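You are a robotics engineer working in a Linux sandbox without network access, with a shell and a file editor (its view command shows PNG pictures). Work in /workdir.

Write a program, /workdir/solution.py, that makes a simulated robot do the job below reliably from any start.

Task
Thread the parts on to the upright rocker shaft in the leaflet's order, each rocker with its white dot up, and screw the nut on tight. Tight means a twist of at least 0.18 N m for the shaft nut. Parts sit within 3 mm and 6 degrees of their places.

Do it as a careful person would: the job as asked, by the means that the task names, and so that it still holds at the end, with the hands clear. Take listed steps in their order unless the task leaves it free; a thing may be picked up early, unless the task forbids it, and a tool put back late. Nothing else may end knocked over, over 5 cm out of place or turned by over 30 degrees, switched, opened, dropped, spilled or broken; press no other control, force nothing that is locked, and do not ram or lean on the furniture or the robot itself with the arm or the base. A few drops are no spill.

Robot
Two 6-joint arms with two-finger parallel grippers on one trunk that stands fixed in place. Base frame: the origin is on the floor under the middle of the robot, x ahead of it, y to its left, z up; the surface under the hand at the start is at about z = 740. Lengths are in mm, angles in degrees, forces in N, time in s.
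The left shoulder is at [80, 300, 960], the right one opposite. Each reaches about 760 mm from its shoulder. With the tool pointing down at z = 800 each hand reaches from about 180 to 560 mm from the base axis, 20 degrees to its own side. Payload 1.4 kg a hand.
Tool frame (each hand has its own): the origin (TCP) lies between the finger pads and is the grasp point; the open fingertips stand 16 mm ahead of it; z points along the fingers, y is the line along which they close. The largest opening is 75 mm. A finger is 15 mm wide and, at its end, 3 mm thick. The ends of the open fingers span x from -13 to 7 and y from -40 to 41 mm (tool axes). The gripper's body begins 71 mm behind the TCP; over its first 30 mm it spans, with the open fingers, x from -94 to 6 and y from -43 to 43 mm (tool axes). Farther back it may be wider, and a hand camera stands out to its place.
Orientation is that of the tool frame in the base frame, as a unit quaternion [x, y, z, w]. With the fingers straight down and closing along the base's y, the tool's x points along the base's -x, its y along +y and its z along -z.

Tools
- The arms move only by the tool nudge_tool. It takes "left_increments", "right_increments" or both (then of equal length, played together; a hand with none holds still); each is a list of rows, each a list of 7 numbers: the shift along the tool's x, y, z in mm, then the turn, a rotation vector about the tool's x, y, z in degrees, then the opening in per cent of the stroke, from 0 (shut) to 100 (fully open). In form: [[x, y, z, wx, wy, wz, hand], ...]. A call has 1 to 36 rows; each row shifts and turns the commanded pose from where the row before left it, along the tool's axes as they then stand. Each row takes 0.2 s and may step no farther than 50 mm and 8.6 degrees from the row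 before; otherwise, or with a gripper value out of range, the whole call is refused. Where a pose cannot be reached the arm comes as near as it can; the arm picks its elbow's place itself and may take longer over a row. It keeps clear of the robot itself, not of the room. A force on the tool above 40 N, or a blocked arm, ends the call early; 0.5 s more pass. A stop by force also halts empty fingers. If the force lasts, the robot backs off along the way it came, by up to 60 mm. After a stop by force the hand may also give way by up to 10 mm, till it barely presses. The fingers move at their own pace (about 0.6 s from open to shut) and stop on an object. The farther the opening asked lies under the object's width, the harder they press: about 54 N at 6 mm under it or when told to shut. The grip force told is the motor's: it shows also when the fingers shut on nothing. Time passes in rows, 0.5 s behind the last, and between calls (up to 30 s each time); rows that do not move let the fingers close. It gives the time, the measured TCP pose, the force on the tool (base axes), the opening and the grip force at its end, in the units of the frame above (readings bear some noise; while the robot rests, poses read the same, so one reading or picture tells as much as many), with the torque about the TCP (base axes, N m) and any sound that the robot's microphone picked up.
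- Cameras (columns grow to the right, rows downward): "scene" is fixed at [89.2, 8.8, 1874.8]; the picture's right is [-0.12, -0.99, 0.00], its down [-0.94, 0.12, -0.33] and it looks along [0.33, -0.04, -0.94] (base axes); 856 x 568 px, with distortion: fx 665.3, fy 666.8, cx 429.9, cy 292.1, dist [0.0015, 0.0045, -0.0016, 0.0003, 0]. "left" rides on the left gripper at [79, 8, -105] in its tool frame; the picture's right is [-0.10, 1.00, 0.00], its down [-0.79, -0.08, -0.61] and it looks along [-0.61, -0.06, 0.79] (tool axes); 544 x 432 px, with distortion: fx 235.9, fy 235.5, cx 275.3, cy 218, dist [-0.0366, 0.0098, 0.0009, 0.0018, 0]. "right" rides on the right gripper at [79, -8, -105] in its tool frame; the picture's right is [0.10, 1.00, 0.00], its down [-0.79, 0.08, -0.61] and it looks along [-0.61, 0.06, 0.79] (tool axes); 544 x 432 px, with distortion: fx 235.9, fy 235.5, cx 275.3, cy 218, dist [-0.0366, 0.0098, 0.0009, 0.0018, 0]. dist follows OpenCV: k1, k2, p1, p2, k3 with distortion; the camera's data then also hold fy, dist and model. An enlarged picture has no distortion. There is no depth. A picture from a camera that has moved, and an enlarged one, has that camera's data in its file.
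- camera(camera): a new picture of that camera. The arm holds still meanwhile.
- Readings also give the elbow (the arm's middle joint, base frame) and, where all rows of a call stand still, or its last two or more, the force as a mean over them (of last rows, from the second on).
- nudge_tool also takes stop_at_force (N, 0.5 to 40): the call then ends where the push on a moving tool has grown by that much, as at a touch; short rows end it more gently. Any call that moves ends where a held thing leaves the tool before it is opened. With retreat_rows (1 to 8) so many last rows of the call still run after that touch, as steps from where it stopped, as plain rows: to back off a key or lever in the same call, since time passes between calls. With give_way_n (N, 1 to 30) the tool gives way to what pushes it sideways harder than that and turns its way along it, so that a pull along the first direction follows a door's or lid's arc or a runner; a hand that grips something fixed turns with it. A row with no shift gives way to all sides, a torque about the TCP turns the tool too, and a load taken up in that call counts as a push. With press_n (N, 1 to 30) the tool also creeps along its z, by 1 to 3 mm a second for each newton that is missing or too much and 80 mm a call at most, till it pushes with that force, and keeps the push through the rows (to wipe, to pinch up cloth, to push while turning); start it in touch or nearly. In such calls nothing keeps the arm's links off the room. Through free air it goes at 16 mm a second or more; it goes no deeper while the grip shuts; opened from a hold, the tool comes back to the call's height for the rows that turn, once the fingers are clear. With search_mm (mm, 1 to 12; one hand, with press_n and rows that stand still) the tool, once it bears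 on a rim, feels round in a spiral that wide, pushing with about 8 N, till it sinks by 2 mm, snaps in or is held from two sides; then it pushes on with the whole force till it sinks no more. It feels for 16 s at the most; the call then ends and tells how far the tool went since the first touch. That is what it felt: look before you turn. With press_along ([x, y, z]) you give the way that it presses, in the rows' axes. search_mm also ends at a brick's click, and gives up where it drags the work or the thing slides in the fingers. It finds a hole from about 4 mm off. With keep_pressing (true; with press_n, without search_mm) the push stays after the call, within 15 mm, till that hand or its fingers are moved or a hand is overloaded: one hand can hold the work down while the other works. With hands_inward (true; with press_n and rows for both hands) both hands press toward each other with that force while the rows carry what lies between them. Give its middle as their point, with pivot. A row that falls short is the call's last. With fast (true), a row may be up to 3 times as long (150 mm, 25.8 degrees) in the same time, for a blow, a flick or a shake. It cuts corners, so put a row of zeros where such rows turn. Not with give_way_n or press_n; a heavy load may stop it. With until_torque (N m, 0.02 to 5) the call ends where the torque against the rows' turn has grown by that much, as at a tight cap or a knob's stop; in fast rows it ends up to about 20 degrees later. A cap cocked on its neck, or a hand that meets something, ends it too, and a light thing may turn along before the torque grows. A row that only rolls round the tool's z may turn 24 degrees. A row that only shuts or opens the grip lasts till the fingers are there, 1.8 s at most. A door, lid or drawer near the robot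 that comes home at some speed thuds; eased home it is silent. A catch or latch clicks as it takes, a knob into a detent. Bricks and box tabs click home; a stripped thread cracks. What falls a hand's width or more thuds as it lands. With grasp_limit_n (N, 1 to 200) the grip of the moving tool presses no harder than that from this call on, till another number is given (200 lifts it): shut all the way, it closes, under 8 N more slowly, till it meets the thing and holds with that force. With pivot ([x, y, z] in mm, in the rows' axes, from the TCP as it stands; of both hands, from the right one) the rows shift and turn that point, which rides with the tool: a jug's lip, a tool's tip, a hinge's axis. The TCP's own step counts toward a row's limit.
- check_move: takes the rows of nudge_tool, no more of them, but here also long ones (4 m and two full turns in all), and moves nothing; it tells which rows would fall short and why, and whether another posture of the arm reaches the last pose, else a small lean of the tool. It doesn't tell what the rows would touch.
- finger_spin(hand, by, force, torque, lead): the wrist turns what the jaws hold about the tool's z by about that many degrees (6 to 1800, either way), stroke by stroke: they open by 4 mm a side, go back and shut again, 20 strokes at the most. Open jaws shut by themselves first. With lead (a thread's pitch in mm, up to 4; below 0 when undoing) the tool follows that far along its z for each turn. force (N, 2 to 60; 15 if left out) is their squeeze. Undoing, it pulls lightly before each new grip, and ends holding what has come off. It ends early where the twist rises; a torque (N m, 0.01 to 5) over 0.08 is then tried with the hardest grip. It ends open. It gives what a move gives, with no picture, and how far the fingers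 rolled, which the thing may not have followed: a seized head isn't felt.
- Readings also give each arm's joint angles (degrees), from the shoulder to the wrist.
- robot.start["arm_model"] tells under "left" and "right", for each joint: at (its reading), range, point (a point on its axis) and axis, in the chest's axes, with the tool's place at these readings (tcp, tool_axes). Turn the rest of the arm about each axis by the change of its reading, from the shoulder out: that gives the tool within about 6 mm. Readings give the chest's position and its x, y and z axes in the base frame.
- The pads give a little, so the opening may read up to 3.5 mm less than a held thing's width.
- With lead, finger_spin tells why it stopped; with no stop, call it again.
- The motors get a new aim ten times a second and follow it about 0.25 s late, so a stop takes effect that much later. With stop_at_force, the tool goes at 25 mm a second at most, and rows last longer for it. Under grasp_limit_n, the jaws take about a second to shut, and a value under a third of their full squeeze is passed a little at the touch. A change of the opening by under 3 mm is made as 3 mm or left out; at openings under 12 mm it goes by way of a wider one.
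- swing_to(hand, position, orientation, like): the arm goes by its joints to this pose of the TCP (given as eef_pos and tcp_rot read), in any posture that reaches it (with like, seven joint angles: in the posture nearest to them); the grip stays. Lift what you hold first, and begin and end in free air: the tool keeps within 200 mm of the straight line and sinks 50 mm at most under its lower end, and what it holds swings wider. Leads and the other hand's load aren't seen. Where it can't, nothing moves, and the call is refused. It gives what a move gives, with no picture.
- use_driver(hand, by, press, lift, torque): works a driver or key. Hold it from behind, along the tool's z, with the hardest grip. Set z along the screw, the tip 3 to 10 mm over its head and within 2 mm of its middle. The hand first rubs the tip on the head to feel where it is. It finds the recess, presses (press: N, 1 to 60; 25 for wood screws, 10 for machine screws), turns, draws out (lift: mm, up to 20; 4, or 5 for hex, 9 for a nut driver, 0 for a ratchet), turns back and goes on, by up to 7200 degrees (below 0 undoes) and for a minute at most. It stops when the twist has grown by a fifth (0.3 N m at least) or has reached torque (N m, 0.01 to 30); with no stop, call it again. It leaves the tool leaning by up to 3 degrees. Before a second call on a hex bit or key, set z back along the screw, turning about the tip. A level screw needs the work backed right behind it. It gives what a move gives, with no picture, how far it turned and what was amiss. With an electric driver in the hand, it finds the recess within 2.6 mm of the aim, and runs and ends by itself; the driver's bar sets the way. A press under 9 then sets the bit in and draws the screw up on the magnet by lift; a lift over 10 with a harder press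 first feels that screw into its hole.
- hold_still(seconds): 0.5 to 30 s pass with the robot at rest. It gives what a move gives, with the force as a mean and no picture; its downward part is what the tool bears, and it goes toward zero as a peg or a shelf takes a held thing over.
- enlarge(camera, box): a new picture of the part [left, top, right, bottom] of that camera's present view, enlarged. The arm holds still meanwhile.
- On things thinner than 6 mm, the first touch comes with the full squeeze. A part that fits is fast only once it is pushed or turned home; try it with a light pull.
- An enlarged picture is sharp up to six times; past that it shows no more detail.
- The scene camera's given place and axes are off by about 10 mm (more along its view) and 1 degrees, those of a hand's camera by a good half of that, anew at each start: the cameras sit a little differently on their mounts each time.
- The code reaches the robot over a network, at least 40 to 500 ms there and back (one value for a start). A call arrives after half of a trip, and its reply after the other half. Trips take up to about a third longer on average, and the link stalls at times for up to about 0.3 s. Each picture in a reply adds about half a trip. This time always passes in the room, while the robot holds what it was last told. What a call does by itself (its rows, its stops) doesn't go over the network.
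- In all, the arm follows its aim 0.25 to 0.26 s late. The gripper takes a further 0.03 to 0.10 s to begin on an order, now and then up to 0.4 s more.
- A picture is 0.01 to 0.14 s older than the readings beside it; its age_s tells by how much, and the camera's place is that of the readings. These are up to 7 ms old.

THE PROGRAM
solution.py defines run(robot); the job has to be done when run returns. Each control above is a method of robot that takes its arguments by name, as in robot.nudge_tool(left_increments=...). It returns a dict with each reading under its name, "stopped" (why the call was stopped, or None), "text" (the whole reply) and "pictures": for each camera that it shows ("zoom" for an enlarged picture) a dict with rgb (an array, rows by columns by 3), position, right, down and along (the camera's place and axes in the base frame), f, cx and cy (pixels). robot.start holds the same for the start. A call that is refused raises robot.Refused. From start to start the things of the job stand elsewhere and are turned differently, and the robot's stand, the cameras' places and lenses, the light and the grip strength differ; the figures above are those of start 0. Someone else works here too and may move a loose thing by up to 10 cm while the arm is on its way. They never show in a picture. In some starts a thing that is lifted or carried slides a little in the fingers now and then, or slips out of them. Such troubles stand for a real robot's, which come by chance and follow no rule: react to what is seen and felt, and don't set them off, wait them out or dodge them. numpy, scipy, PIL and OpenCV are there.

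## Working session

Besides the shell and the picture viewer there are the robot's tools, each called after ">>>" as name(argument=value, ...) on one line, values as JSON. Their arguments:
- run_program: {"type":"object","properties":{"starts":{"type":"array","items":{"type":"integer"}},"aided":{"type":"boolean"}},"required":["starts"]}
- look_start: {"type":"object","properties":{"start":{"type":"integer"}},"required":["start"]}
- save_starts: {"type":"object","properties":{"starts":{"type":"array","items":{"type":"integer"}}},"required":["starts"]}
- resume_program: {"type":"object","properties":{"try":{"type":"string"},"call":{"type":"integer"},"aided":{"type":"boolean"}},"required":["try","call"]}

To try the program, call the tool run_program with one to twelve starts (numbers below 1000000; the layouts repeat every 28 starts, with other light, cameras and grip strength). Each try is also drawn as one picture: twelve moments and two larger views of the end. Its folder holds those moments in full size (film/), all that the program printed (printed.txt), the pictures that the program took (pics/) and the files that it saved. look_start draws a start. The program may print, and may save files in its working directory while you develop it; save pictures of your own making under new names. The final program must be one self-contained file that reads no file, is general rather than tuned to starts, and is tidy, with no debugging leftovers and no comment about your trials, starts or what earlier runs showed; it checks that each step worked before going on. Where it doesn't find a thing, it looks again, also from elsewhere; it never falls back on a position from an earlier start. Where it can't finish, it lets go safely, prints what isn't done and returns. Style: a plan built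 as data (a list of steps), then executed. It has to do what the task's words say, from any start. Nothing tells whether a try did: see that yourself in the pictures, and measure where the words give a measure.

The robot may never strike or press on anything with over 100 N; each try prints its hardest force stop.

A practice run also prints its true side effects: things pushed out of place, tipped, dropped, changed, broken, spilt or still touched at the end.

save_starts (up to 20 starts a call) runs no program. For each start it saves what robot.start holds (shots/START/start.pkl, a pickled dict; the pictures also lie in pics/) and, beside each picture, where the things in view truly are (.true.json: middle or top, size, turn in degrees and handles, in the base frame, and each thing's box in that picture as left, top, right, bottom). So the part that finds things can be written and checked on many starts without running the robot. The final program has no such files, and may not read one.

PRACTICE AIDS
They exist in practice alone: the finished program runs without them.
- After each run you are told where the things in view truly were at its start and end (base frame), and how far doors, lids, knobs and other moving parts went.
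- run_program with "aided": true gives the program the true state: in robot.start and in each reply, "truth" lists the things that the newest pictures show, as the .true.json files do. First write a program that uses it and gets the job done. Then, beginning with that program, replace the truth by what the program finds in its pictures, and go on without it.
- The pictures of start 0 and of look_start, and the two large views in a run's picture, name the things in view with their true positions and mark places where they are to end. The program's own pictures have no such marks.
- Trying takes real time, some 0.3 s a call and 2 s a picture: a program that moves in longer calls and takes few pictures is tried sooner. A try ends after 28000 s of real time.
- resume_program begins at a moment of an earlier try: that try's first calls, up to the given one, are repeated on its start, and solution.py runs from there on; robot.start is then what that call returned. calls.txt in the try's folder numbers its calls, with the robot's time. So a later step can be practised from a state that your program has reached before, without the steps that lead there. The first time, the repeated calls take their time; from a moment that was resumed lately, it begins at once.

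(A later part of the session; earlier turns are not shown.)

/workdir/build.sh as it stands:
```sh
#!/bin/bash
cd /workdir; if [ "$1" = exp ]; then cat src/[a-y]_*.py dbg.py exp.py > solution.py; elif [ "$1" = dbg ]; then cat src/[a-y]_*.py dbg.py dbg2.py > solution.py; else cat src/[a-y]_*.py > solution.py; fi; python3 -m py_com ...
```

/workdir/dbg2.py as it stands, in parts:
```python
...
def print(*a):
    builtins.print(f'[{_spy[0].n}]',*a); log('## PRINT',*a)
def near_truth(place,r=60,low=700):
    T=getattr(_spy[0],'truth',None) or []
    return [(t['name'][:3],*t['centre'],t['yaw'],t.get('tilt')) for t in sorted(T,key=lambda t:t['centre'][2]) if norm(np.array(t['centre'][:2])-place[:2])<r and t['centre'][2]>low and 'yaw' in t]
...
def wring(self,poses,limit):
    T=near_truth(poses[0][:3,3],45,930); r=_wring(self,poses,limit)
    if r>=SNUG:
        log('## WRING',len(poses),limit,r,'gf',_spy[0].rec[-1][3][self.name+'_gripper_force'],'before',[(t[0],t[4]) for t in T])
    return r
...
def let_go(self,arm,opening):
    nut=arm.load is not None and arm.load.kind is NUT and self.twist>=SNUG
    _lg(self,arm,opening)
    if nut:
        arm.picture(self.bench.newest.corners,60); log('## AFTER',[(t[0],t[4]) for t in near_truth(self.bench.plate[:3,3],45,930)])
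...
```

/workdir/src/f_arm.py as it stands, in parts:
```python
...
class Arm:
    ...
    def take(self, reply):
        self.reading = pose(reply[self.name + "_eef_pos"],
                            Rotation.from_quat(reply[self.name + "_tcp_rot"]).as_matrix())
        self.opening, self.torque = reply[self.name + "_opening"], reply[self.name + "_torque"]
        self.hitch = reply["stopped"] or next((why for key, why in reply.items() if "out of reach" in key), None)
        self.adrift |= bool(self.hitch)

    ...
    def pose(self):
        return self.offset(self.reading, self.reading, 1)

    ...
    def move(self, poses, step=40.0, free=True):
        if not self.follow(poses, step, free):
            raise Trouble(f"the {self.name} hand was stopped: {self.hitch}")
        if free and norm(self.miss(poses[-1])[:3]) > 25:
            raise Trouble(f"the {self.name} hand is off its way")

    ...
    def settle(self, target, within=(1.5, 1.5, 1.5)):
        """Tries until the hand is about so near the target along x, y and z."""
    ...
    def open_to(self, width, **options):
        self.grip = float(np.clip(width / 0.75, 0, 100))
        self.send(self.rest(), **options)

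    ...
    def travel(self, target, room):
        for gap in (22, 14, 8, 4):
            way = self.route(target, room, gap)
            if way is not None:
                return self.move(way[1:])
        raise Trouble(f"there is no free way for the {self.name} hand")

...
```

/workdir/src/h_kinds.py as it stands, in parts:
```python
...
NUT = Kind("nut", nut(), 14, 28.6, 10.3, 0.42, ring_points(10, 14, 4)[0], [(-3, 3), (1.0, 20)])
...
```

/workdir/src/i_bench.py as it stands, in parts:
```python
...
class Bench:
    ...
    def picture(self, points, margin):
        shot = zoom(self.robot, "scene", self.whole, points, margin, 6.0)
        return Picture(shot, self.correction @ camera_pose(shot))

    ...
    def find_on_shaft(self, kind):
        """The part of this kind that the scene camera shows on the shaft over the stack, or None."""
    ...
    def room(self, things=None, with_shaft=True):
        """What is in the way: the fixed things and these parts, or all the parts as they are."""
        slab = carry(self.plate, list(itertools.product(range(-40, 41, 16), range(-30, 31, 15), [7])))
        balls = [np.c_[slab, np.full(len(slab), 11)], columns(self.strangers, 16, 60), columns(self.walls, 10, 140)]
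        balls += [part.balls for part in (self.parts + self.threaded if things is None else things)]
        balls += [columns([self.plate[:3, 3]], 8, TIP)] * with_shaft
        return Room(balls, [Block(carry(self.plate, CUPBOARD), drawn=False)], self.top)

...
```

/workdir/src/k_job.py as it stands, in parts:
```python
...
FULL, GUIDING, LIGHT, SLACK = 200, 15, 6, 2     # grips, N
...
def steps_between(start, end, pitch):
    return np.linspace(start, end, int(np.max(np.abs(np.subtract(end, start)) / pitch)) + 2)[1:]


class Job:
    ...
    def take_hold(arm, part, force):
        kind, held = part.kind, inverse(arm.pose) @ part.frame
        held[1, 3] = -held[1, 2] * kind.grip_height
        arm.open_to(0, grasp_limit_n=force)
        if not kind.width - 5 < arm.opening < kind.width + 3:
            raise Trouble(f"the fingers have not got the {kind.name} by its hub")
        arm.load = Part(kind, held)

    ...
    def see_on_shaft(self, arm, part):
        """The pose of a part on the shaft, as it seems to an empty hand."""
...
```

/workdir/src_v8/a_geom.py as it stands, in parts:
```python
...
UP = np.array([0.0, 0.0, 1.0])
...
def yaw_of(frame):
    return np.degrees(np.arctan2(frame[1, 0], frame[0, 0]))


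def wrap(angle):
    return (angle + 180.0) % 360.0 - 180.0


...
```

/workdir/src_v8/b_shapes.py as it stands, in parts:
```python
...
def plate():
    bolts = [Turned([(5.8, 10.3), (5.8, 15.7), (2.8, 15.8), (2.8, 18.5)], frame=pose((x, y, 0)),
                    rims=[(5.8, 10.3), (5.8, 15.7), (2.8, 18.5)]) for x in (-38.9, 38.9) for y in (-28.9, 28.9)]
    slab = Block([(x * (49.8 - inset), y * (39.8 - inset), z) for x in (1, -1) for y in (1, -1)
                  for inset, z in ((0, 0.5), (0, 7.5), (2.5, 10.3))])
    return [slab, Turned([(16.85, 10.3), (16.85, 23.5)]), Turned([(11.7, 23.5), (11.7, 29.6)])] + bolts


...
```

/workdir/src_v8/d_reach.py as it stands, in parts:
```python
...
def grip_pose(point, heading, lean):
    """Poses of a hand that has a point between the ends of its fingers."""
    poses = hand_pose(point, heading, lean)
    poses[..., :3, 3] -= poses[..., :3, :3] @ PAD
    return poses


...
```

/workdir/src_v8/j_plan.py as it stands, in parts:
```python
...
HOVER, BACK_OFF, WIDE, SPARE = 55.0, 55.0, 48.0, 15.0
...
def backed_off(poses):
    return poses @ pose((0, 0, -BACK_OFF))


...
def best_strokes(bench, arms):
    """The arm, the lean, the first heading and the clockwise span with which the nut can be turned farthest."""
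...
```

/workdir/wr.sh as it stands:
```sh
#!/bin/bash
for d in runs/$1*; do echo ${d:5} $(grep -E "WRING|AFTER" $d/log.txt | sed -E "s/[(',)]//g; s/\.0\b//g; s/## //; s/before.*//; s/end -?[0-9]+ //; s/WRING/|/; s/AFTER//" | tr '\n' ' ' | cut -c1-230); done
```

>>> run_program(starts=[500,501,502,503,504,505,506,507,508,509,510,511], aided=true)

```text
start 500: the program ran to its end; ended at 1363 s after 589 calls; force stops 0; side effects: none; picture: runs/068_start500/film.png
truly, at the start (base frame, mm): inlet rocker middle [397.0, -35.0, 747.0], turned -132.0 degrees; shaft pedestal middle [274.0, 48.0, 749.0], turned 139.0 degrees; exhaust rocker middle [571.0, -54.0, 747.0], turned -77.0 degrees; spacer spring middle [259.0, -61.0, 750.0], turned 70.0 degrees; inlet rocker middle [517.0, 59.0, 747.0], turned -62.0 degrees; shaft pedestal middle [434.0, -113.0, 749.0], turned -95.0 degrees; exhaust rocker middle [451.0, -205.0, 747.0], turned -65.0 degrees; spacer spring middle [267.0, -17.0, 750.0], turned 148.0 degrees; inlet rocker middle [489.0, 264.0, 747.0], turned 29.0 degrees; shaft pedestal middle [524.0, 174.0, 749.0], turned 131.0 degrees; exhaust rocker middle [420.0, 227.0, 747.0], turned -87.0 degrees; end collar middle [384.0, 307.0, 744.0], turned -104.0 degrees; shaft nut middle [329.0, -159.0, 747.0], turned -67.0 degrees; new nozzle middle [435.0, -280.0, 767.0], turned 90.0 degrees; new spacer middle [345.0, -280.0, 746.0], turned 90.0 degrees; rusty spacer middle [535.0, -280.0, 746.0], turned 90.0 degrees
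truly, at the end (base frame, mm): inlet rocker middle [406.0, 87.0, 909.0], turned -91.0 degrees; shaft pedestal middle [396.0, 90.0, 859.0], turned -92.0 degrees; exhaust rocker middle [406.0, 86.0, 875.0], turned -90.0 degrees; spacer spring middle [405.0, 90.0, 892.0], turned 71.0 degrees; inlet rocker middle [405.0, 87.0, 843.0], turned -90.0 degrees; shaft pedestal middle [396.0, 90.0, 793.0], turned -90.0 degrees; exhaust rocker middle [406.0, 86.0, 941.0], turned -93.0 degrees; spacer spring middle [405.0, 89.0, 826.0], turned 148.0 degrees; inlet rocker middle [405.0, 88.0, 777.0], turned -89.0 degrees; shaft pedestal middle [396.0, 90.0, 925.0], turned -93.0 degrees; exhaust rocker middle [406.0, 86.0, 809.0], turned -89.0 degrees; end collar middle [405.0, 90.0, 952.0], turned 171.0 degrees; shaft nut middle [405.0, 90.0, 963.0], turned -80.0 degrees; scrap tray middle [405.0, -700.0, 755.0], turned -90.0 degrees; right spares cupboard door middle [479.0, 738.0, 920.0], turned to 0.0 degrees (shut 0.0, open 105.0); new spacer middle [345.0, -280.0, 746.0], turned 90.0 degrees
truly, parts that move: right spares cupboard door turns from 0 (shut) to 105 (open) degrees: 0 at the start, 0 to 0 on the way, 0 at the end
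[81] thread on a pedestal: the pedestal is not where it lay
[589] cpu 264

start 501: the program ran to its end; ended at 1337 s after 615 calls; force stops 0; side effects: none; picture: runs/068_start501/film.png
truly, at the start (base frame, mm): inlet rocker middle [239.0, -186.0, 747.0], turned 79.0 degrees; shaft pedestal middle [254.0, 118.0, 749.0], turned 173.0 degrees; exhaust rocker middle [384.0, -236.0, 747.0], turned -177.0 degrees; spacer spring middle [460.0, -21.0, 750.0], turned -88.0 degrees; inlet rocker middle [294.0, -62.0, 747.0], turned 99.0 degrees; shaft pedestal middle [586.0, -123.0, 749.0], turned -25.0 degrees; exhaust rocker middle [298.0, -445.0, 747.0], turned 87.0 degrees; spacer spring middle [545.0, -28.0, 750.0], turned 41.0 degrees; inlet rocker middle [490.0, -150.0, 747.0], turned 73.0 degrees; shaft pedestal middle [387.0, -1.0, 749.0], turned -27.0 degrees; exhaust rocker middle [513.0, 98.0, 747.0], turned -165.0 degrees; end collar middle [451.0, -294.0, 744.0], turned -30.0 degrees; shaft nut middle [505.0, -327.0, 747.0], turned -150.0 degrees; new nozzle middle [435.0, -480.0, 767.0], turned 90.0 degrees; new spacer middle [345.0, -480.0, 746.0], turned 90.0 degrees; rusty spacer middle [535.0, -480.0, 746.0], turned 90.0 degrees
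truly, at the end (base frame, mm): inlet rocker middle [406.0, -112.0, 909.0], turned -90.0 degrees; shaft pedestal middle [396.0, -110.0, 925.0], turned -90.0 degrees; exhaust rocker middle [406.0, -114.0, 809.0], turned -90.0 degrees; spacer spring middle [405.0, -110.0, 892.0], turned -94.0 degrees; inlet rocker middle [406.0, -112.0, 843.0], turned -89.0 degrees; shaft pedestal middle [396.0, -110.0, 859.0], turned -90.0 degrees; exhaust rocker middle [406.0, -114.0, 941.0], turned -90.0 degrees; spacer spring middle [405.0, -110.0, 826.0], turned 27.0 degrees; inlet rocker middle [406.0, -113.0, 777.0], turned -89.0 degrees; shaft pedestal middle [396.0, -110.0, 793.0], turned -89.0 degrees; exhaust rocker middle [406.0, -114.0, 875.0], turned -89.0 degrees; end collar middle [405.0, -110.0, 952.0], turned -53.0 degrees; shaft nut middle [405.0, -110.0, 963.0], turned -120.0 degrees; new spacer middle [345.0, -480.0, 746.0], turned 90.0 degrees; right spares cupboard door middle [479.0, 538.0, 920.0], turned to 0.0 degrees (shut 0.0, open 105.0); new nozzle middle [435.0, -480.0, 767.0], turned 90.0 degrees
truly, parts that move: right spares cupboard door turns from 0 (shut) to 105 (open) degrees: 0 at the start, 0 to 0 on the way, 0 at the end
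[134] thread on a red exhaust rocker: the red exhaust rocker is not where it lay
[615] cpu 257

start 502: the program ran to its end; ended at 1621 s after 666 calls; force stops 0; side effects: none; picture: runs/068_start502/film.png
truly, at the start (base frame, mm): inlet rocker middle [400.0, -116.0, 747.0], turned 152.0 degrees; shaft pedestal middle [534.0, 339.0, 749.0], turned -111.0 degrees; exhaust rocker middle [516.0, -162.0, 747.0], turned 56.0 degrees; spacer spring middle [297.0, 268.0, 750.0], turned 46.0 degrees; inlet rocker middle [381.0, 322.0, 747.0], turned 7.0 degrees; shaft pedestal middle [471.0, -35.0, 749.0], turned -158.0 degrees; exhaust rocker middle [289.0, -175.0, 747.0], turned 76.0 degrees; spacer spring middle [362.0, 256.0, 750.0], turned 53.0 degrees; inlet rocker middle [616.0, 312.0, 747.0], turned 58.0 degrees; shaft pedestal middle [498.0, 128.0, 749.0], turned 111.0 degrees; exhaust rocker middle [522.0, 225.0, 747.0], turned -151.0 degrees; end collar middle [330.0, 51.0, 744.0], turned -145.0 degrees; shaft nut middle [395.0, -212.0, 747.0], turned -37.0 degrees; new nozzle middle [435.0, -280.0, 767.0], turned 90.0 degrees; new spacer middle [345.0, -280.0, 746.0], turned 90.0 degrees; rusty spacer middle [535.0, -280.0, 746.0], turned 90.0 degrees
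truly, at the end (base frame, mm): inlet rocker middle [406.0, 87.0, 777.0], turned -88.0 degrees; shaft pedestal middle [396.0, 90.0, 793.0], turned -90.0 degrees; exhaust rocker middle [406.0, 86.0, 941.0], turned -91.0 degrees; spacer spring middle [405.0, 90.0, 892.0], turned 51.0 degrees; inlet rocker middle [406.0, 87.0, 843.0], turned -90.0 degrees; shaft pedestal middle [396.0, 90.0, 925.0], turned -91.0 degrees; exhaust rocker middle [405.0, 86.0, 809.0], turned -89.0 degrees; spacer spring middle [405.0, 89.0, 826.0], turned -5.0 degrees; inlet rocker middle [405.0, 87.0, 909.0], turned -90.0 degrees; shaft pedestal middle [396.0, 90.0, 859.0], turned -90.0 degrees; exhaust rocker middle [406.0, 86.0, 875.0], turned -89.0 degrees; end collar middle [405.0, 90.0, 952.0], turned 175.0 degrees; shaft nut middle [405.0, 90.0, 963.0], turned 13.0 degrees; right spares cupboard door middle [479.0, 738.0, 920.0], turned to 0.0 degrees (shut 0.0, open 105.0); new spacer middle [345.0, -280.0, 746.0], turned 90.0 degrees; scrap tray middle [405.0, -700.0, 755.0], turned -90.0 degrees
truly, parts that move: right spares cupboard door turns from 0 (shut) to 105 (open) degrees: 0 at the start, 0 to 0 on the way, 0 at the end
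[170] thread on a red exhaust rocker: the red exhaust rocker is not where it lay
[666] cpu 305

start 503: the program ran to its end; ended at 1514 s after 653 calls; force stops 0; side effects: none; picture: runs/068_start503/film.png
truly, at the start (base frame, mm): inlet rocker middle [378.0, -43.0, 747.0], turned -169.0 degrees; shaft pedestal middle [541.0, 30.0, 749.0], turned -162.0 degrees; exhaust rocker middle [271.0, -36.0, 747.0], turned -132.0 degrees; spacer spring middle [538.0, 169.0, 750.0], turned -82.0 degrees; inlet rocker middle [300.0, 266.0, 747.0], turned 15.0 degrees; shaft pedestal middle [359.0, -150.0, 749.0], turned 97.0 degrees; exhaust rocker middle [332.0, -245.0, 747.0], turned 96.0 degrees; spacer spring middle [357.0, 150.0, 750.0], turned -124.0 degrees; inlet rocker middle [439.0, 258.0, 747.0], turned -68.0 degrees; shaft pedestal middle [290.0, 66.0, 749.0], turned -44.0 degrees; exhaust rocker middle [499.0, -97.0, 747.0], turned 178.0 degrees; end collar middle [590.0, 175.0, 744.0], turned 100.0 degrees; shaft nut middle [491.0, 178.0, 747.0], turned 68.0 degrees; new nozzle middle [435.0, -330.0, 767.0], turned 90.0 degrees; new spacer middle [345.0, -330.0, 746.0], turned 90.0 degrees; rusty spacer middle [535.0, -330.0, 746.0], turned 90.0 degrees
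truly, at the end (base frame, mm): inlet rocker middle [405.0, 38.0, 777.0], turned -90.0 degrees; shaft pedestal middle [396.0, 40.0, 859.0], turned -90.0 degrees; exhaust rocker middle [406.0, 36.0, 875.0], turned -89.0 degrees; inlet rocker middle [405.0, 38.0, 843.0], turned -89.0 degrees; shaft pedestal middle [396.0, 40.0, 925.0], turned -90.0 degrees; exhaust rocker middle [406.0, 36.0, 941.0], turned -89.0 degrees; spacer spring middle [405.0, 40.0, 892.0], turned -168.0 degrees; inlet rocker middle [405.0, 38.0, 909.0], turned -89.0 degrees; shaft pedestal middle [396.0, 40.0, 793.0], turned -90.0 degrees; exhaust rocker middle [406.0, 36.0, 809.0], turned -88.0 degrees; end collar middle [405.0, 40.0, 952.0], turned 12.0 degrees; shaft nut middle [405.0, 40.0, 963.0], turned 75.0 degrees; new spacer middle [345.0, -330.0, 746.0], turned 90.0 degrees; right spares cupboard door middle [479.0, 688.0, 920.0], turned to 0.0 degrees (shut 0.0, open 105.0)
truly, parts that move: right spares cupboard door turns from 0 (shut) to 105 (open) degrees: 0 at the start, 0 to 0 on the way, 0 at the end
[58] thread on a blue inlet rocker: the left hand was stopped: stopped in row 6 (left hand): the held thing left the tool; the commanded pose is now the measured one
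[281] thread on a red exhaust rocker: the right hand was stopped: stopped in row 6 (right hand): the held thing left the tool; the commanded pose is now the measured one
[653] cpu 366

start 504: the program ran to its end; ended at 1349 s after 649 calls; force stops 0; side effects: none; picture: runs/068_start504/film.png
truly, at the start (base frame, mm): inlet rocker middle [346.0, -67.0, 747.0], turned -80.0 degrees; shaft pedestal middle [657.0, -161.0, 749.0], turned -23.0 degrees; exhaust rocker middle [399.0, -400.0, 747.0], turned 170.0 degrees; spacer spring middle [352.0, 98.0, 750.0], turned -87.0 degrees; inlet rocker middle [493.0, 109.0, 747.0], turned 135.0 degrees; shaft pedestal middle [484.0, -419.0, 749.0], turned -110.0 degrees; exhaust rocker middle [451.0, -292.0, 747.0], turned 150.0 degrees; spacer spring middle [420.0, -33.0, 750.0], turned -115.0 degrees; inlet rocker middle [486.0, 9.0, 747.0], turned -66.0 degrees; shaft pedestal middle [649.0, 25.0, 749.0], turned -65.0 degrees; exhaust rocker middle [587.0, -348.0, 747.0], turned 113.0 degrees; end collar middle [573.0, -224.0, 744.0], turned 168.0 degrees; shaft nut middle [329.0, -185.0, 747.0], turned -61.0 degrees; new spacer middle [445.0, -480.0, 746.0], turned 90.0 degrees; new nozzle middle [535.0, -480.0, 767.0], turned 90.0 degrees; right spares cupboard door middle [579.0, 538.0, 920.0], turned to 0.0 degrees (shut 0.0, open 105.0)
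truly, at the end (base frame, mm): inlet rocker middle [505.0, -112.0, 777.0], turned -89.0 degrees; shaft pedestal middle [495.0, -110.0, 859.0], turned -89.0 degrees; exhaust rocker middle [506.0, -114.0, 809.0], turned -89.0 degrees; spacer spring middle [505.0, -110.0, 826.0], turned -128.0 degrees; inlet rocker middle [505.0, -113.0, 909.0], turned -92.0 degrees; shaft pedestal middle [496.0, -110.0, 793.0], turned -88.0 degrees; exhaust rocker middle [505.0, -115.0, 875.0], turned -90.0 degrees; spacer spring middle [505.0, -110.0, 892.0], turned -132.0 degrees; inlet rocker middle [506.0, -112.0, 843.0], turned -90.0 degrees; shaft pedestal middle [496.0, -110.0, 925.0], turned -91.0 degrees; exhaust rocker middle [506.0, -114.0, 941.0], turned -91.0 degrees; end collar middle [505.0, -110.0, 952.0], turned 157.0 degrees; shaft nut middle [505.0, -110.0, 963.0], turned -95.0 degrees; new spacer middle [445.0, -480.0, 746.0], turned 90.0 degrees
truly, parts that move: right spares cupboard door turns from 0 (shut) to 105 (open) degrees: 0 at the start, 0 to 0 on the way, 0 at the end
[390] thread on a pedestal: the left hand was stopped: stopped in row 7 (left hand): the held thing left the tool; the commanded pose is now the measured one
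[649] cpu 214

start 505: the program ran to its end; ended at 1869 s after 708 calls; force stops 0; side effects: none; picture: runs/068_start505/film.png
truly, at the start (base frame, mm): inlet rocker middle [328.0, -122.0, 747.0], turned 132.0 degrees; shaft pedestal middle [619.0, -9.0, 749.0], turned 156.0 degrees; exhaust rocker middle [390.0, -262.0, 747.0], turned 1.0 degrees; spacer spring middle [364.0, 125.0, 750.0], turned -72.0 degrees; inlet rocker middle [527.0, 100.0, 747.0], turned 99.0 degrees; shaft pedestal middle [402.0, -357.0, 749.0], turned -149.0 degrees; exhaust rocker middle [513.0, -189.0, 747.0], turned -13.0 degrees; spacer spring middle [414.0, -168.0, 750.0], turned 9.0 degrees; inlet rocker middle [464.0, 54.0, 747.0], turned 90.0 degrees; shaft pedestal middle [692.0, 101.0, 749.0], turned -168.0 degrees; exhaust rocker middle [586.0, -106.0, 747.0], turned 84.0 degrees; end collar middle [355.0, 78.0, 744.0], turned -51.0 degrees; shaft nut middle [347.0, -16.0, 747.0], turned -24.0 degrees; new spacer middle [395.0, -430.0, 746.0], turned 90.0 degrees; new nozzle middle [485.0, -430.0, 767.0], turned 90.0 degrees; rusty spacer middle [585.0, -430.0, 746.0], turned 90.0 degrees
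truly, at the end (base frame, mm): inlet rocker middle [455.0, -62.0, 777.0], turned -88.0 degrees; shaft pedestal middle [446.0, -60.0, 859.0], turned -91.0 degrees; exhaust rocker middle [456.0, -64.0, 875.0], turned -90.0 degrees; spacer spring middle [455.0, -60.0, 826.0], turned -133.0 degrees; inlet rocker middle [455.0, -62.0, 843.0], turned -90.0 degrees; shaft pedestal middle [446.0, -60.0, 925.0], turned -91.0 degrees; exhaust rocker middle [456.0, -65.0, 809.0], turned -88.0 degrees; spacer spring middle [455.0, -60.0, 892.0], turned -33.0 degrees; inlet rocker middle [456.0, -62.0, 909.0], turned -90.0 degrees; shaft pedestal middle [446.0, -60.0, 793.0], turned -90.0 degrees; exhaust rocker middle [456.0, -64.0, 941.0], turned -91.0 degrees; end collar middle [455.0, -60.0, 952.0], turned -123.0 degrees; shaft nut middle [455.0, -60.0, 963.0], turned -46.0 degrees; new spacer middle [395.0, -430.0, 746.0], turned 90.0 degrees
truly, parts that move: right spares cupboard door turns from 0 (shut) to 105 (open) degrees: 0 at the start, 0 to 0 on the way, 0 at the end
[73] thread on a blue inlet rocker: the blue inlet rocker is not where it lay
[708] cpu 405

start 506: the program ran to its end; ended at 1462 s after 621 calls; force stops 0; side effects: none; picture: runs/068_start506/film.png
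truly, at the start (base frame, mm): inlet rocker middle [512.0, 92.0, 747.0], turned 135.0 degrees; shaft pedestal middle [320.0, 188.0, 749.0], turned -82.0 degrees; exhaust rocker middle [274.0, -207.0, 747.0], turned 136.0 degrees; spacer spring middle [309.0, 36.0, 750.0], turned -92.0 degrees; inlet rocker middle [639.0, 214.0, 747.0], turned -34.0 degrees; shaft pedestal middle [296.0, -109.0, 749.0], turned 145.0 degrees; exhaust rocker middle [454.0, -214.0, 747.0], turned -167.0 degrees; spacer spring middle [291.0, 265.0, 750.0], turned -9.0 degrees; inlet rocker middle [500.0, -68.0, 747.0], turned 6.0 degrees; shaft pedestal middle [429.0, 177.0, 749.0], turned 31.0 degrees; exhaust rocker middle [534.0, -235.0, 747.0], turned -89.0 degrees; end collar middle [500.0, -15.0, 744.0], turned -62.0 degrees; shaft nut middle [579.0, 0.0, 747.0], turned -127.0 degrees; new nozzle middle [435.0, -330.0, 767.0], turned 90.0 degrees; new spacer middle [345.0, -330.0, 746.0], turned 90.0 degrees; rusty spacer middle [535.0, -330.0, 746.0], turned 90.0 degrees
truly, at the end (base frame, mm): inlet rocker middle [406.0, 38.0, 909.0], turned -90.0 degrees; shaft pedestal middle [396.0, 40.0, 859.0], turned -90.0 degrees; exhaust rocker middle [406.0, 35.0, 875.0], turned -89.0 degrees; inlet rocker middle [406.0, 38.0, 777.0], turned -90.0 degrees; shaft pedestal middle [396.0, 40.0, 793.0], turned -90.0 degrees; exhaust rocker middle [406.0, 36.0, 809.0], turned -88.0 degrees; spacer spring middle [405.0, 40.0, 892.0], turned -64.0 degrees; inlet rocker middle [406.0, 37.0, 843.0], turned -90.0 degrees; shaft pedestal middle [396.0, 40.0, 925.0], turned -91.0 degrees; exhaust rocker middle [405.0, 36.0, 941.0], turned -90.0 degrees; end collar middle [405.0, 40.0,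 952.0], turned -81.0 degrees; shaft nut middle [405.0, 40.0, 963.0], turned -109.0 degrees; new spacer middle [345.0, -330.0, 746.0], turned 90.0 degrees; right spares cupboard door middle [479.0, 688.0, 920.0], turned to 0.0 degrees (shut 0.0, open 105.0)
truly, parts that move: right spares cupboard door turns from 0 (shut) to 105 (open) degrees: 0 at the start, 0 to 0 on the way, 0 at the end
[334] thread on a blue inlet rocker: the right hand was stopped: stopped in row 3 (right hand): the held thing left the tool; the commanded pose is now the measured one
[621] cpu 258

start 507: the program ran to its end; ended at 1355 s after 639 calls; force stops 0; side effects: none; picture: runs/068_start507/film.png
truly, at the start (base frame, mm): inlet rocker middle [277.0, 207.0, 747.0], turned -75.0 degrees; shaft pedestal middle [655.0, 350.0, 749.0], turned 11.0 degrees; exhaust rocker middle [296.0, -23.0, 747.0], turned -17.0 degrees; spacer spring middle [561.0, 93.0, 750.0], turned 175.0 degrees; inlet rocker middle [338.0, 370.0, 747.0], turned 25.0 degrees; shaft pedestal middle [409.0, -103.0, 749.0], turned 55.0 degrees; exhaust rocker middle [265.0, -105.0, 747.0], turned -51.0 degrees; spacer spring middle [507.0, 22.0, 750.0], turned 141.0 degrees; inlet rocker middle [573.0, 285.0, 747.0], turned 93.0 degrees; shaft pedestal middle [389.0, 284.0, 749.0], turned 100.0 degrees; exhaust rocker middle [337.0, 47.0, 747.0], turned 157.0 degrees; end collar middle [589.0, 381.0, 744.0], turned 14.0 degrees; shaft nut middle [488.0, -212.0, 747.0], turned -112.0 degrees; new nozzle middle [435.0, -230.0, 767.0], turned 90.0 degrees; new spacer middle [345.0, -230.0, 746.0], turned 90.0 degrees; sooty nozzle middle [545.0, -310.0, 767.0], turned 90.0 degrees
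truly, at the end (base frame, mm): inlet rocker middle [405.0, 137.0, 777.0], turned -88.0 degrees; shaft pedestal middle [396.0, 141.0, 925.0], turned -91.0 degrees; exhaust rocker middle [406.0, 136.0, 941.0], turned -92.0 degrees; spacer spring middle [405.0, 140.0, 826.0], turned 154.0 degrees; inlet rocker middle [406.0, 138.0, 843.0], turned -90.0 degrees; shaft pedestal middle [396.0, 140.0, 859.0], turned -90.0 degrees; exhaust rocker middle [405.0, 136.0, 875.0], turned -91.0 degrees; spacer spring middle [405.0, 140.0, 892.0], turned 73.0 degrees; inlet rocker middle [406.0, 138.0, 909.0], turned -91.0 degrees; shaft pedestal middle [396.0, 140.0, 793.0], turned -89.0 degrees; exhaust rocker middle [406.0, 136.0, 809.0], turned -87.0 degrees; end collar middle [405.0, 140.0, 952.0], turned -75.0 degrees; shaft nut middle [405.0, 140.0, 963.0], turned -78.0 degrees; scrap tray middle [405.0, -650.0, 755.0], turned -90.0 degrees
truly, parts that move: right spares cupboard door turns from 0 (shut) to 105 (open) degrees: 0 at the start, 0 to 0 on the way, 0 at the end
[639] cpu 212

start 508: the program ran to its end; ended at 1375 s after 633 calls; force stops 0; side effects: none; picture: runs/068_start508/film.png
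truly, at the start (base frame, mm): inlet rocker middle [490.0, 239.0, 747.0], turned -82.0 degrees; shaft pedestal middle [535.0, 42.0, 749.0], turned 102.0 degrees; exhaust rocker middle [273.0, 112.0, 747.0], turned 20.0 degrees; spacer spring middle [563.0, 239.0, 750.0], turned 23.0 degrees; inlet rocker middle [458.0, 72.0, 747.0], turned -92.0 degrees; shaft pedestal middle [426.0, -29.0, 749.0], turned -101.0 degrees; exhaust rocker middle [474.0, -189.0, 747.0], turned 76.0 degrees; spacer spring middle [229.0, 314.0, 750.0], turned -19.0 degrees; inlet rocker middle [544.0, 109.0, 747.0], turned -170.0 degrees; shaft pedestal middle [330.0, 223.0, 749.0], turned -57.0 degrees; exhaust rocker middle [571.0, -174.0, 747.0], turned 127.0 degrees; end collar middle [336.0, -10.0, 744.0], turned 96.0 degrees; shaft nut middle [275.0, -58.0, 747.0], turned 142.0 degrees; new nozzle middle [435.0, -280.0, 767.0], turned 90.0 degrees; new spacer middle [345.0, -280.0, 746.0], turned 90.0 degrees; rusty spacer middle [535.0, -280.0, 746.0], turned 90.0 degrees
truly, at the end (base frame, mm): inlet rocker middle [405.0, 88.0, 777.0], turned -88.0 degrees; shaft pedestal middle [396.0, 90.0, 925.0], turned -88.0 degrees; exhaust rocker middle [406.0, 86.0, 941.0], turned -90.0 degrees; spacer spring middle [405.0, 90.0, 826.0], turned -25.0 degrees; inlet rocker middle [406.0, 88.0, 909.0], turned -89.0 degrees; shaft pedestal middle [396.0, 90.0, 793.0], turned -90.0 degrees; exhaust rocker middle [406.0, 86.0, 875.0], turned -89.0 degrees; spacer spring middle [406.0, 90.0, 892.0], turned 38.0 degrees; inlet rocker middle [406.0, 87.0, 843.0], turned -89.0 degrees; shaft pedestal middle [396.0, 90.0, 859.0], turned -90.0 degrees; exhaust rocker middle [405.0, 85.0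, 809.0], turned -88.0 degrees; end collar middle [405.0, 90.0, 952.0], turned 72.0 degrees; shaft nut middle [405.0, 90.0, 963.0], turned -169.0 degrees; right spares cupboard door middle [479.0, 738.0, 920.0], turned to 0.0 degrees (shut 0.0, open 105.0); scrap tray middle [405.0, -700.0, 755.0], turned -90.0 degrees
truly, parts that move: right spares cupboard door turns from 0 (shut) to 105 (open) degrees: 0 at the start, 0 to 0 on the way, 0 at the end
[633] cpu 210

start 509: the program ran to its end; ended at 1424 s after 684 calls; force stops 0; side effects: none; picture: runs/068_start509/film.png
truly, at the start (base frame, mm): inlet rocker middle [507.0, 150.0, 747.0], turned -83.0 degrees; shaft pedestal middle [441.0, 193.0, 749.0], turned -119.0 degrees; exhaust rocker middle [558.0, -87.0, 747.0], turned 44.0 degrees; spacer spring middle [378.0, -4.0, 750.0], turned 160.0 degrees; inlet rocker middle [642.0, 117.0, 747.0], turned -8.0 degrees; shaft pedestal middle [491.0, -233.0, 749.0], turned 111.0 degrees; exhaust rocker middle [449.0, -42.0, 747.0], turned 154.0 degrees; spacer spring middle [726.0, 169.0, 750.0], turned 118.0 degrees; inlet rocker middle [674.0, -20.0, 747.0], turned 87.0 degrees; shaft pedestal middle [545.0, 280.0, 749.0], turned 27.0 degrees; exhaust rocker middle [447.0, -142.0, 747.0], turned 148.0 degrees; end collar middle [424.0, -249.0, 744.0], turned 153.0 degrees; shaft nut middle [454.0, 100.0, 747.0], turned -24.0 degrees; new spacer middle [495.0, -330.0, 746.0], turned 90.0 degrees; new nozzle middle [585.0, -330.0, 767.0], turned 90.0 degrees; rusty spacer middle [685.0, -330.0, 746.0], turned 90.0 degrees
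truly, at the end (base frame, mm): inlet rocker middle [555.0, 38.0, 777.0], turned -90.0 degrees; shaft pedestal middle [545.0, 40.0, 793.0], turned -89.0 degrees; exhaust rocker middle [556.0, 35.0, 941.0], turned -90.0 degrees; spacer spring middle [555.0, 40.0, 826.0], turned -179.0 degrees; inlet rocker middle [556.0, 38.0, 843.0], turned -90.0 degrees; shaft pedestal middle [546.0, 40.0, 859.0], turned -90.0 degrees; exhaust rocker middle [556.0, 36.0, 809.0], turned -90.0 degrees; spacer spring middle [555.0, 40.0, 892.0], turned 73.0 degrees; inlet rocker middle [556.0, 38.0, 909.0], turned -90.0 degrees; shaft pedestal middle [546.0, 40.0, 925.0], turned -90.0 degrees; exhaust rocker middle [556.0, 36.0, 875.0], turned -89.0 degrees; end collar middle [555.0, 40.0, 952.0], turned 153.0 degrees; shaft nut middle [555.0, 40.0, 963.0], turned -16.0 degrees
truly, parts that move: right spares cupboard door turns from 0 (shut) to 105 (open) degrees: 0 at the start, 0 to 0 on the way, 0 at the end
[684] cpu 201

start 510: the program ran to its end; ended at 1176 s after 555 calls; force stops 0; side effects: none; picture: runs/068_start510/film.png
truly, at the start (base frame, mm): inlet rocker middle [494.0, 176.0, 747.0], turned 116.0 degrees; shaft pedestal middle [288.0, -48.0, 749.0], turned 166.0 degrees; exhaust rocker middle [287.0, 95.0, 747.0], turned 65.0 degrees; spacer spring middle [370.0, 191.0, 750.0], turned 145.0 degrees; inlet rocker middle [518.0, 50.0, 747.0], turned 46.0 degrees; shaft pedestal middle [257.0, -187.0, 749.0], turned 127.0 degrees; exhaust rocker middle [434.0, -175.0, 747.0], turned 17.0 degrees; spacer spring middle [597.0, -25.0, 750.0], turned 135.0 degrees; inlet rocker middle [311.0, 229.0, 747.0], turned -86.0 degrees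; shaft pedestal middle [486.0, -102.0, 749.0], turned 163.0 degrees; exhaust rocker middle [389.0, -114.0, 747.0], turned 165.0 degrees; end collar middle [264.0, 275.0, 744.0], turned -10.0 degrees; shaft nut middle [549.0, -97.0, 747.0], turned -81.0 degrees; new nozzle middle [435.0, -330.0, 767.0], turned 90.0 degrees; new spacer middle [345.0, -330.0, 746.0], turned 90.0 degrees; rusty spacer middle [535.0, -330.0, 746.0], turned 90.0 degrees
truly, at the end (base frame, mm): inlet rocker middle [406.0, 38.0, 909.0], turned -89.0 degrees; shaft pedestal middle [396.0, 40.0, 793.0], turned -90.0 degrees; exhaust rocker middle [406.0, 36.0, 875.0], turned -90.0 degrees; spacer spring middle [405.0, 40.0, 826.0], turned 107.0 degrees; inlet rocker middle [405.0, 37.0, 843.0], turned -90.0 degrees; shaft pedestal middle [396.0, 40.0, 859.0], turned -91.0 degrees; exhaust rocker middle [406.0, 36.0, 941.0], turned -90.0 degrees; spacer spring middle [405.0, 40.0, 892.0], turned 133.0 degrees; inlet rocker middle [405.0, 38.0, 777.0], turned -90.0 degrees; shaft pedestal middle [396.0, 40.0, 925.0], turned -91.0 degrees; exhaust rocker middle [406.0, 36.0, 809.0], turned -90.0 degrees; end collar middle [405.0, 40.0, 952.0], turned -68.0 degrees; shaft nut middle [405.0, 40.0, 963.0], turned -57.0 degrees; new spacer middle [345.0, -330.0, 746.0], turned 90.0 degrees; right spares cupboard door middle [479.0, 688.0, 920.0], turned to 0.0 degrees (shut 0.0, open 105.0)
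truly, parts that move: right spares cupboard door turns from 0 (shut) to 105 (open) degrees: 0 at the start, 0 to 0 on the way, 0 at the end
[555] cpu 163

start 511: the program ran to its end; ended at 1677 s after 702 calls; force stops 0; side effects: none; picture: runs/068_start511/film.png
truly, at the start (base frame, mm): inlet rocker middle [312.0, -110.0, 747.0], turned 91.0 degrees; shaft pedestal middle [512.0, 102.0, 749.0], turned -69.0 degrees; exhaust rocker middle [376.0, -352.0, 747.0], turned 130.0 degrees; spacer spring middle [596.0, -223.0, 750.0], turned 17.0 degrees; inlet rocker middle [308.0, 29.0, 747.0], turned -92.0 degrees; shaft pedestal middle [572.0, -134.0, 749.0], turned -34.0 degrees; exhaust rocker middle [346.0, -211.0, 747.0], turned 88.0 degrees; spacer spring middle [518.0, -358.0, 750.0], turned 145.0 degrees; inlet rocker middle [384.0, -86.0, 747.0], turned -61.0 degrees; shaft pedestal middle [491.0, 12.0, 749.0], turned 101.0 degrees; exhaust rocker middle [474.0, -244.0, 747.0], turned -26.0 degrees; end collar middle [550.0, -263.0, 744.0], turned 75.0 degrees; shaft nut middle [390.0, -425.0, 747.0], turned -96.0 degrees; new spacer middle [395.0, -480.0, 746.0], turned 90.0 degrees; new nozzle middle [485.0, -480.0, 767.0], turned 90.0 degrees; rusty spacer middle [585.0, -480.0, 746.0], turned 90.0 degrees
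truly, at the end (base frame, mm): inlet rocker middle [456.0, -112.0, 909.0], turned -91.0 degrees; shaft pedestal middle [446.0, -110.0, 859.0], turned -91.0 degrees; exhaust rocker middle [456.0, -114.0, 809.0], turned -89.0 degrees; spacer spring middle [455.0, -110.0, 892.0], turned 6.0 degrees; inlet rocker middle [456.0, -113.0, 777.0], turned -88.0 degrees; shaft pedestal middle [446.0, -110.0, 793.0], turned -89.0 degrees; exhaust rocker middle [456.0, -114.0, 941.0], turned -92.0 degrees; inlet rocker middle [456.0, -112.0, 843.0], turned -91.0 degrees; shaft pedestal middle [446.0, -109.0, 925.0], turned -92.0 degrees; exhaust rocker middle [455.0, -115.0, 875.0], turned -91.0 degrees; end collar middle [455.0, -110.0, 952.0], turned 65.0 degrees; shaft nut middle [455.0, -110.0, 963.0], turned -27.0 degrees; new spacer middle [395.0, -480.0, 746.0], turned 90.0 degrees; right spares cupboard door middle [529.0, 538.0, 920.0], turned to 0.0 degrees (shut 0.0, open 105.0)
truly, parts that move: right spares cupboard door turns from 0 (shut) to 105 (open) degrees: 0 at the start, 0 to 0 on the way, 0 at the end
[353] thread on a pedestal: the pedestal is not where it lay
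[427] thread on a red exhaust rocker: the left hand was stopped: stopped in row 5 (left hand): the held thing left the tool; the commanded pose is now the measured one
[702] cpu 298
```

```bash
cd /workdir; ./wr.sh 068; cat resume.sh; cat exp_nut2.py | head -40; for s in 500 501 502 505 511; do grep -B3 -A8 "not where it lay" runs/068_start$s/log.txt | grep -E "choice|lump|PRINT" | cut -c1-110; grep -B12 "not where it lay" runs/068_start$s/log.txt | grep choice | cut -c1-100; done
```

```text
068_start500 | 16 0.15 0.15 gf 55.9 [exh -89 sha -36] | 13 0.32 0.32 gf 56.1 [exh -93 sha -80]
068_start501 | 16 0.15 0.15 gf 57.9 [exh -87 sha -89] | 13 0.32 0.32 gf 53.8 [exh -90 sha -120]
068_start502 | 16 0.15 0.15 gf 56.6 [exh -89 sha 30] | 13 0.32 0.32 gf 56.9 [exh -91 sha 13]
068_start503 | 16 0.15 0.15 gf 53.7 [exh -89 sha 87] | 13 0.32 0.32 gf 54.2 [exh -89 sha 75]
068_start504 | 16 0.15 0.15 gf 54 [exh -88 sha -64] | 13 0.32 0.32 gf 53.9 [exh -91 sha -95]
068_start505 | 16 0.15 0.15 gf 50.8 [exh -89 sha -19] | 13 0.32 0.32 gf 50.9 [exh -91 sha -46]
068_start506 | 16 0.15 0.15 gf 49.7 [exh -88 sha -84] | 13 0.32 0.32 gf 50.7 [exh -90 sha -109]
068_start507 | 16 0.15 0.15 gf 58.1 [exh -89 sha -49] | 13 0.32 0.32 gf 58.3 [exh -92 sha -78]
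068_start508 | 15 0.15 0.15 gf 58.4 [exh -89 sha -149] | 13 0.32 0.32 gf 57.9 [exh -90 sha -169]
068_start509 | 14 0.15 0.15 gf 57.7 [exh -88 sha 13] | 13 0.32 0.32 gf 58.1 [exh -90 sha -16]
068_start510 | 16 0.15 0.15 gf 50.4 [exh -89 sha -36] | 13 0.32 0.32 gf 50.2 [exh -90 sha -57]
068_start511 | 16 0.15 0.15 gf 59.7 [exh -88 sha 18] | 13 0.32 0.32 gf 60.8 [exh -92 sha -27]
#!/bin/bash
# resume.sh RUN STEP [expfile] : debug build that goes on from that step
cd /workdir; ./build.sh dbg; f=$(ls runs/$1*/state_$(printf %02d $2)_*.z | head -1); n=$(echo $f | sed 's/.*_\([0-9]*\)\.z/\1/')
echo "RESUME=($2,$n,'$(base64 -w0 $f)')" >> solution.py; [ -n "$3" ] && cat $3 >> solution.py; echo "resume $(dirname $f | xargs basename) call $n"

def experiment(job):
    bench, nut, kind = job.bench, job.bench.newest, NUT
    arm, lean, first, span = best_strokes(bench, job.arms); R=job.robot
    def around(angles, press=0.0):
        return grip_pose(nut.frame[:3, 3] + (kind.grip_height - press) * UP, first - angles, lean)
    def tr(tag):
        arm.picture(nut.corners,60); T=near_truth(bench.plate[:3,3],45,930); log('## EXP',tag,[(t[0],t[3],t[4]) for t in T])
    def reads(tag,n):
        T=[list(arm.torque)]; F=[]
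        for _ in range(n):
            o=R.hold_still(seconds=0.5); T.append(o[arm.name+'_torque']); F.append(o[arm.name+'_contact_force'])
        log('## EXP',tag,'Tz',[t[2] for t in T],'mean',np.mean(T,0).round(2),'F',np.mean(F,0).round(1) if F else '', 'o',arm.opening)
    arm.open_to(WIDE, grasp_limit_n=FULL)
    arm.travel(backed_off(around(0)), bench.room())
    nut.frame = job.see_on_shaft(arm, nut)
    arm.move([around(0)], 8.0)
    o=R.check_move(**{arm.name+'_increments':arm.rest()}); log('## EXP',list(o))
    log('## EXP',arm.name,lean,span)
    for stroke in range(40):
        if stroke % 4 == 0: nut.frame = job.see_on_shaft(arm, nut)
        arm.settle(around(0)); tr('before')
        job.take_hold(arm, nut, FULL)
        tw = arm.wring(around(steps_between(0, span, 8.0), 1.0), SNUG)
        hit=arm.hitch
        job.let_go(arm, WIDE)
        angle = wrap(first + 180 - yaw_of(arm.pose)); log('## EXP turned',round(angle),hit is not None)
        nut.frame[2, 3] = max(nut.frame[2, 3] - PITCH * angle / 360, TABLE + bench.seat - 2)
        arm.move(around(steps_between(angle, 0, 8.0)), 17.0)
        if hit: break
    for angle in (20,20,20,20,20,20,53):
        arm.settle(around(0))
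        arm.wring(around(steps_between(0, angle, 8.0), 1.0), None); reads(f'dry {angle}',4)
        arm.move(around(steps_between(angle, 0, 8.0)), 17.0); arm.settle(around(0)); tr('before')
        job.take_hold(arm, nut, FULL)
        arm.wring(around(steps_between(0, angle, 8.0), 1.0), None); reads(f'loaded {angle}',3)
        job.let_go(arm, WIDE)
        arm.move(around(steps_between(angle, 0, 8.0)), 17.0)
    tr('end')
## PRINT thread on a pedestal: the pedestal is not where it lay
## choice take pedestal [ 455. -104.] -95 left (98, 35, 8) m10.4 (8.5, 9.7, 9.7, 60.0, 0.0) cpu0.3
## PRINT thread on a red exhaust rocker: the red exhaust rocker is not where it lay
## lump [ 502. -342.] ('nut', array([ 501., -342.]), 2, 0)
## choice take red exhaust rocker [ 386. -246.] -179 right (172, 30, 8) m18.5 (14.4, 63.5, 81.6, 60.
## PRINT thread on a red exhaust rocker: the red exhaust rocker is not where it lay
## lump [ 392. -208.] ('nut', array([ 391., -208.]), -3, 0)
## choice take red exhaust rocker [ 441. -113.] 150 right (180, 35, 0) m17.9 (14.0, 64.2, 92.6, 60.0
## PRINT thread on a blue inlet rocker: the blue inlet rocker is not where it lay
## choice take blue inlet rocker [ 327. -106.] 133 right (172, 25, 8) m12.6 (10.4, 66.9, 83.5, 60.0,
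## PRINT thread on a pedestal: the pedestal is not where it lay
## lump [ 394. -420.] ('nut', array([ 393., -430.]), -6, 0)
## choice lay pedestal [491.   9.] 101 left (-90, 30, 0) m4.8 (array([358.,   4.]), 0) cpu4.1
```

```bash
cd /workdir && for s in 500 501 502 505 511; do echo == $s; grep -B4 "not where it lay" runs/068_start$s/log.txt | grep -E "^# fit" | cut -c1-100; grep -A60 "not where it lay" runs/068_start$s/log.txt | grep -m1 -E "choice" | cut -c1-80; done
cat > exp_tight.py <<'EOF'

def experiment(job):
    bench, kind = job.bench, NUT
    nut = bench.newest = bench.find_on_shaft(NUT)
    arm, lean, first, span = best_strokes(bench, job.arms); R=job.robot
    for a in job.arms: a.take(R.hold_still(seconds=0.5)); a.aim=a.reading.copy(); a.adrift=True; a.grip=a.opening/.75
    def around(angles, press=0.0):
        return grip_pose(nut.frame[:3, 3] + (kind.grip_height - press) * UP, first - angles, lean)
    def tr():
        arm.picture(nut.corners,60); return [(t[0],t[4]) for t in near_truth(bench.plate[:3,3],45,930)]
    arm.open_to(WIDE, grasp_limit_n=FULL)
    arm.travel(backed_off(around(0)), bench.room())
    nut.frame = job.see_on_shaft(arm, nut)
    arm.move([around(0)], 8.0)
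    for loaded in (0,1):
        arm.settle(around(0))
        if loaded: job.take_hold(arm, nut, FULL)
        for angle in range(3,28,3):
            arm.wring(around(np.array([angle]), 1.0), None); o=R.hold_still(seconds=0.5)
            F=np.array(o[arm.name+'_contact_force']); T=np.array(o[arm.name+'_torque']); r=(arm.pose[:3,3]-nut.frame[:3,3])/1000
            print('EXP',loaded,angle,'Tz',arm.torque[2],T[2],'about nut',round(T[2]+np.cross(r,F)[2],2),'F',F,'hand',round(wrap(first+180-yaw_of(arm.pose)),1),tr() if loaded else '')
        job.let_go(arm, WIDE)
        arm.move(around(steps_between(angle, 0, 8.0)), 17.0)
EOF
./resume.sh 068_start503 30 exp_tight.py; tail -3 runs/068_start503/calls.txt | cut -c1-100
```

```text
== 500
# fit d044 see_on_bench q0.17 d [-0.   0.1 -0.3  0.  -0.  -0. ] 
# fit d045 propped_up q0.30 d [-0.5 20.5 11.1 10.1 31.1 -7.5] 
== 501
# fit d062 see_on_bench q0.22 d [-5.2  8.5 -0.3  0.   0.1  3.5] 
# fit d063 propped_up q0.29 d [ 2.6  6.  13.9  6.9 30.9 -4.7] 
## choice take red exhaust rocker [ 471. -217.] 177 right (180, 40, 0) m18.1 (14
== 502
# fit d077 see_on_bench q0.12 d [-0.2  0.1 -0.1  0.   0.   0.2] 
# fit d078 propped_up q0.38 d [ 1.   5.1  7.5 13.2 18.3 -8.3] 
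== 505
# fit d044 see_on_bench q0.15 d [ 0.2 -0.3 -0.2 -0.1 -0.   0.1] 
# fit d045 propped_up q0.32 d [-12.5  -5.  -17.2  21.3  20.5  -1.1] 
== 511
# fit d138 see_on_bench q0.14 d [ 0.2 -0.  -0.1 -0.1  0.   0.7] 
# fit d139 propped_up q0.17 d [-0.   0.2 -0.   0.9  0.5 -0.1] 
## choice lay pedestal [559. -12.] 95 right (-90, 30, 0) m4.7 (array([ 396., -32
resume 068_start503 call 554
651 1513.7 s nudge_tool
652 1513.8 s camera
653 1514.0 s enlarge
```

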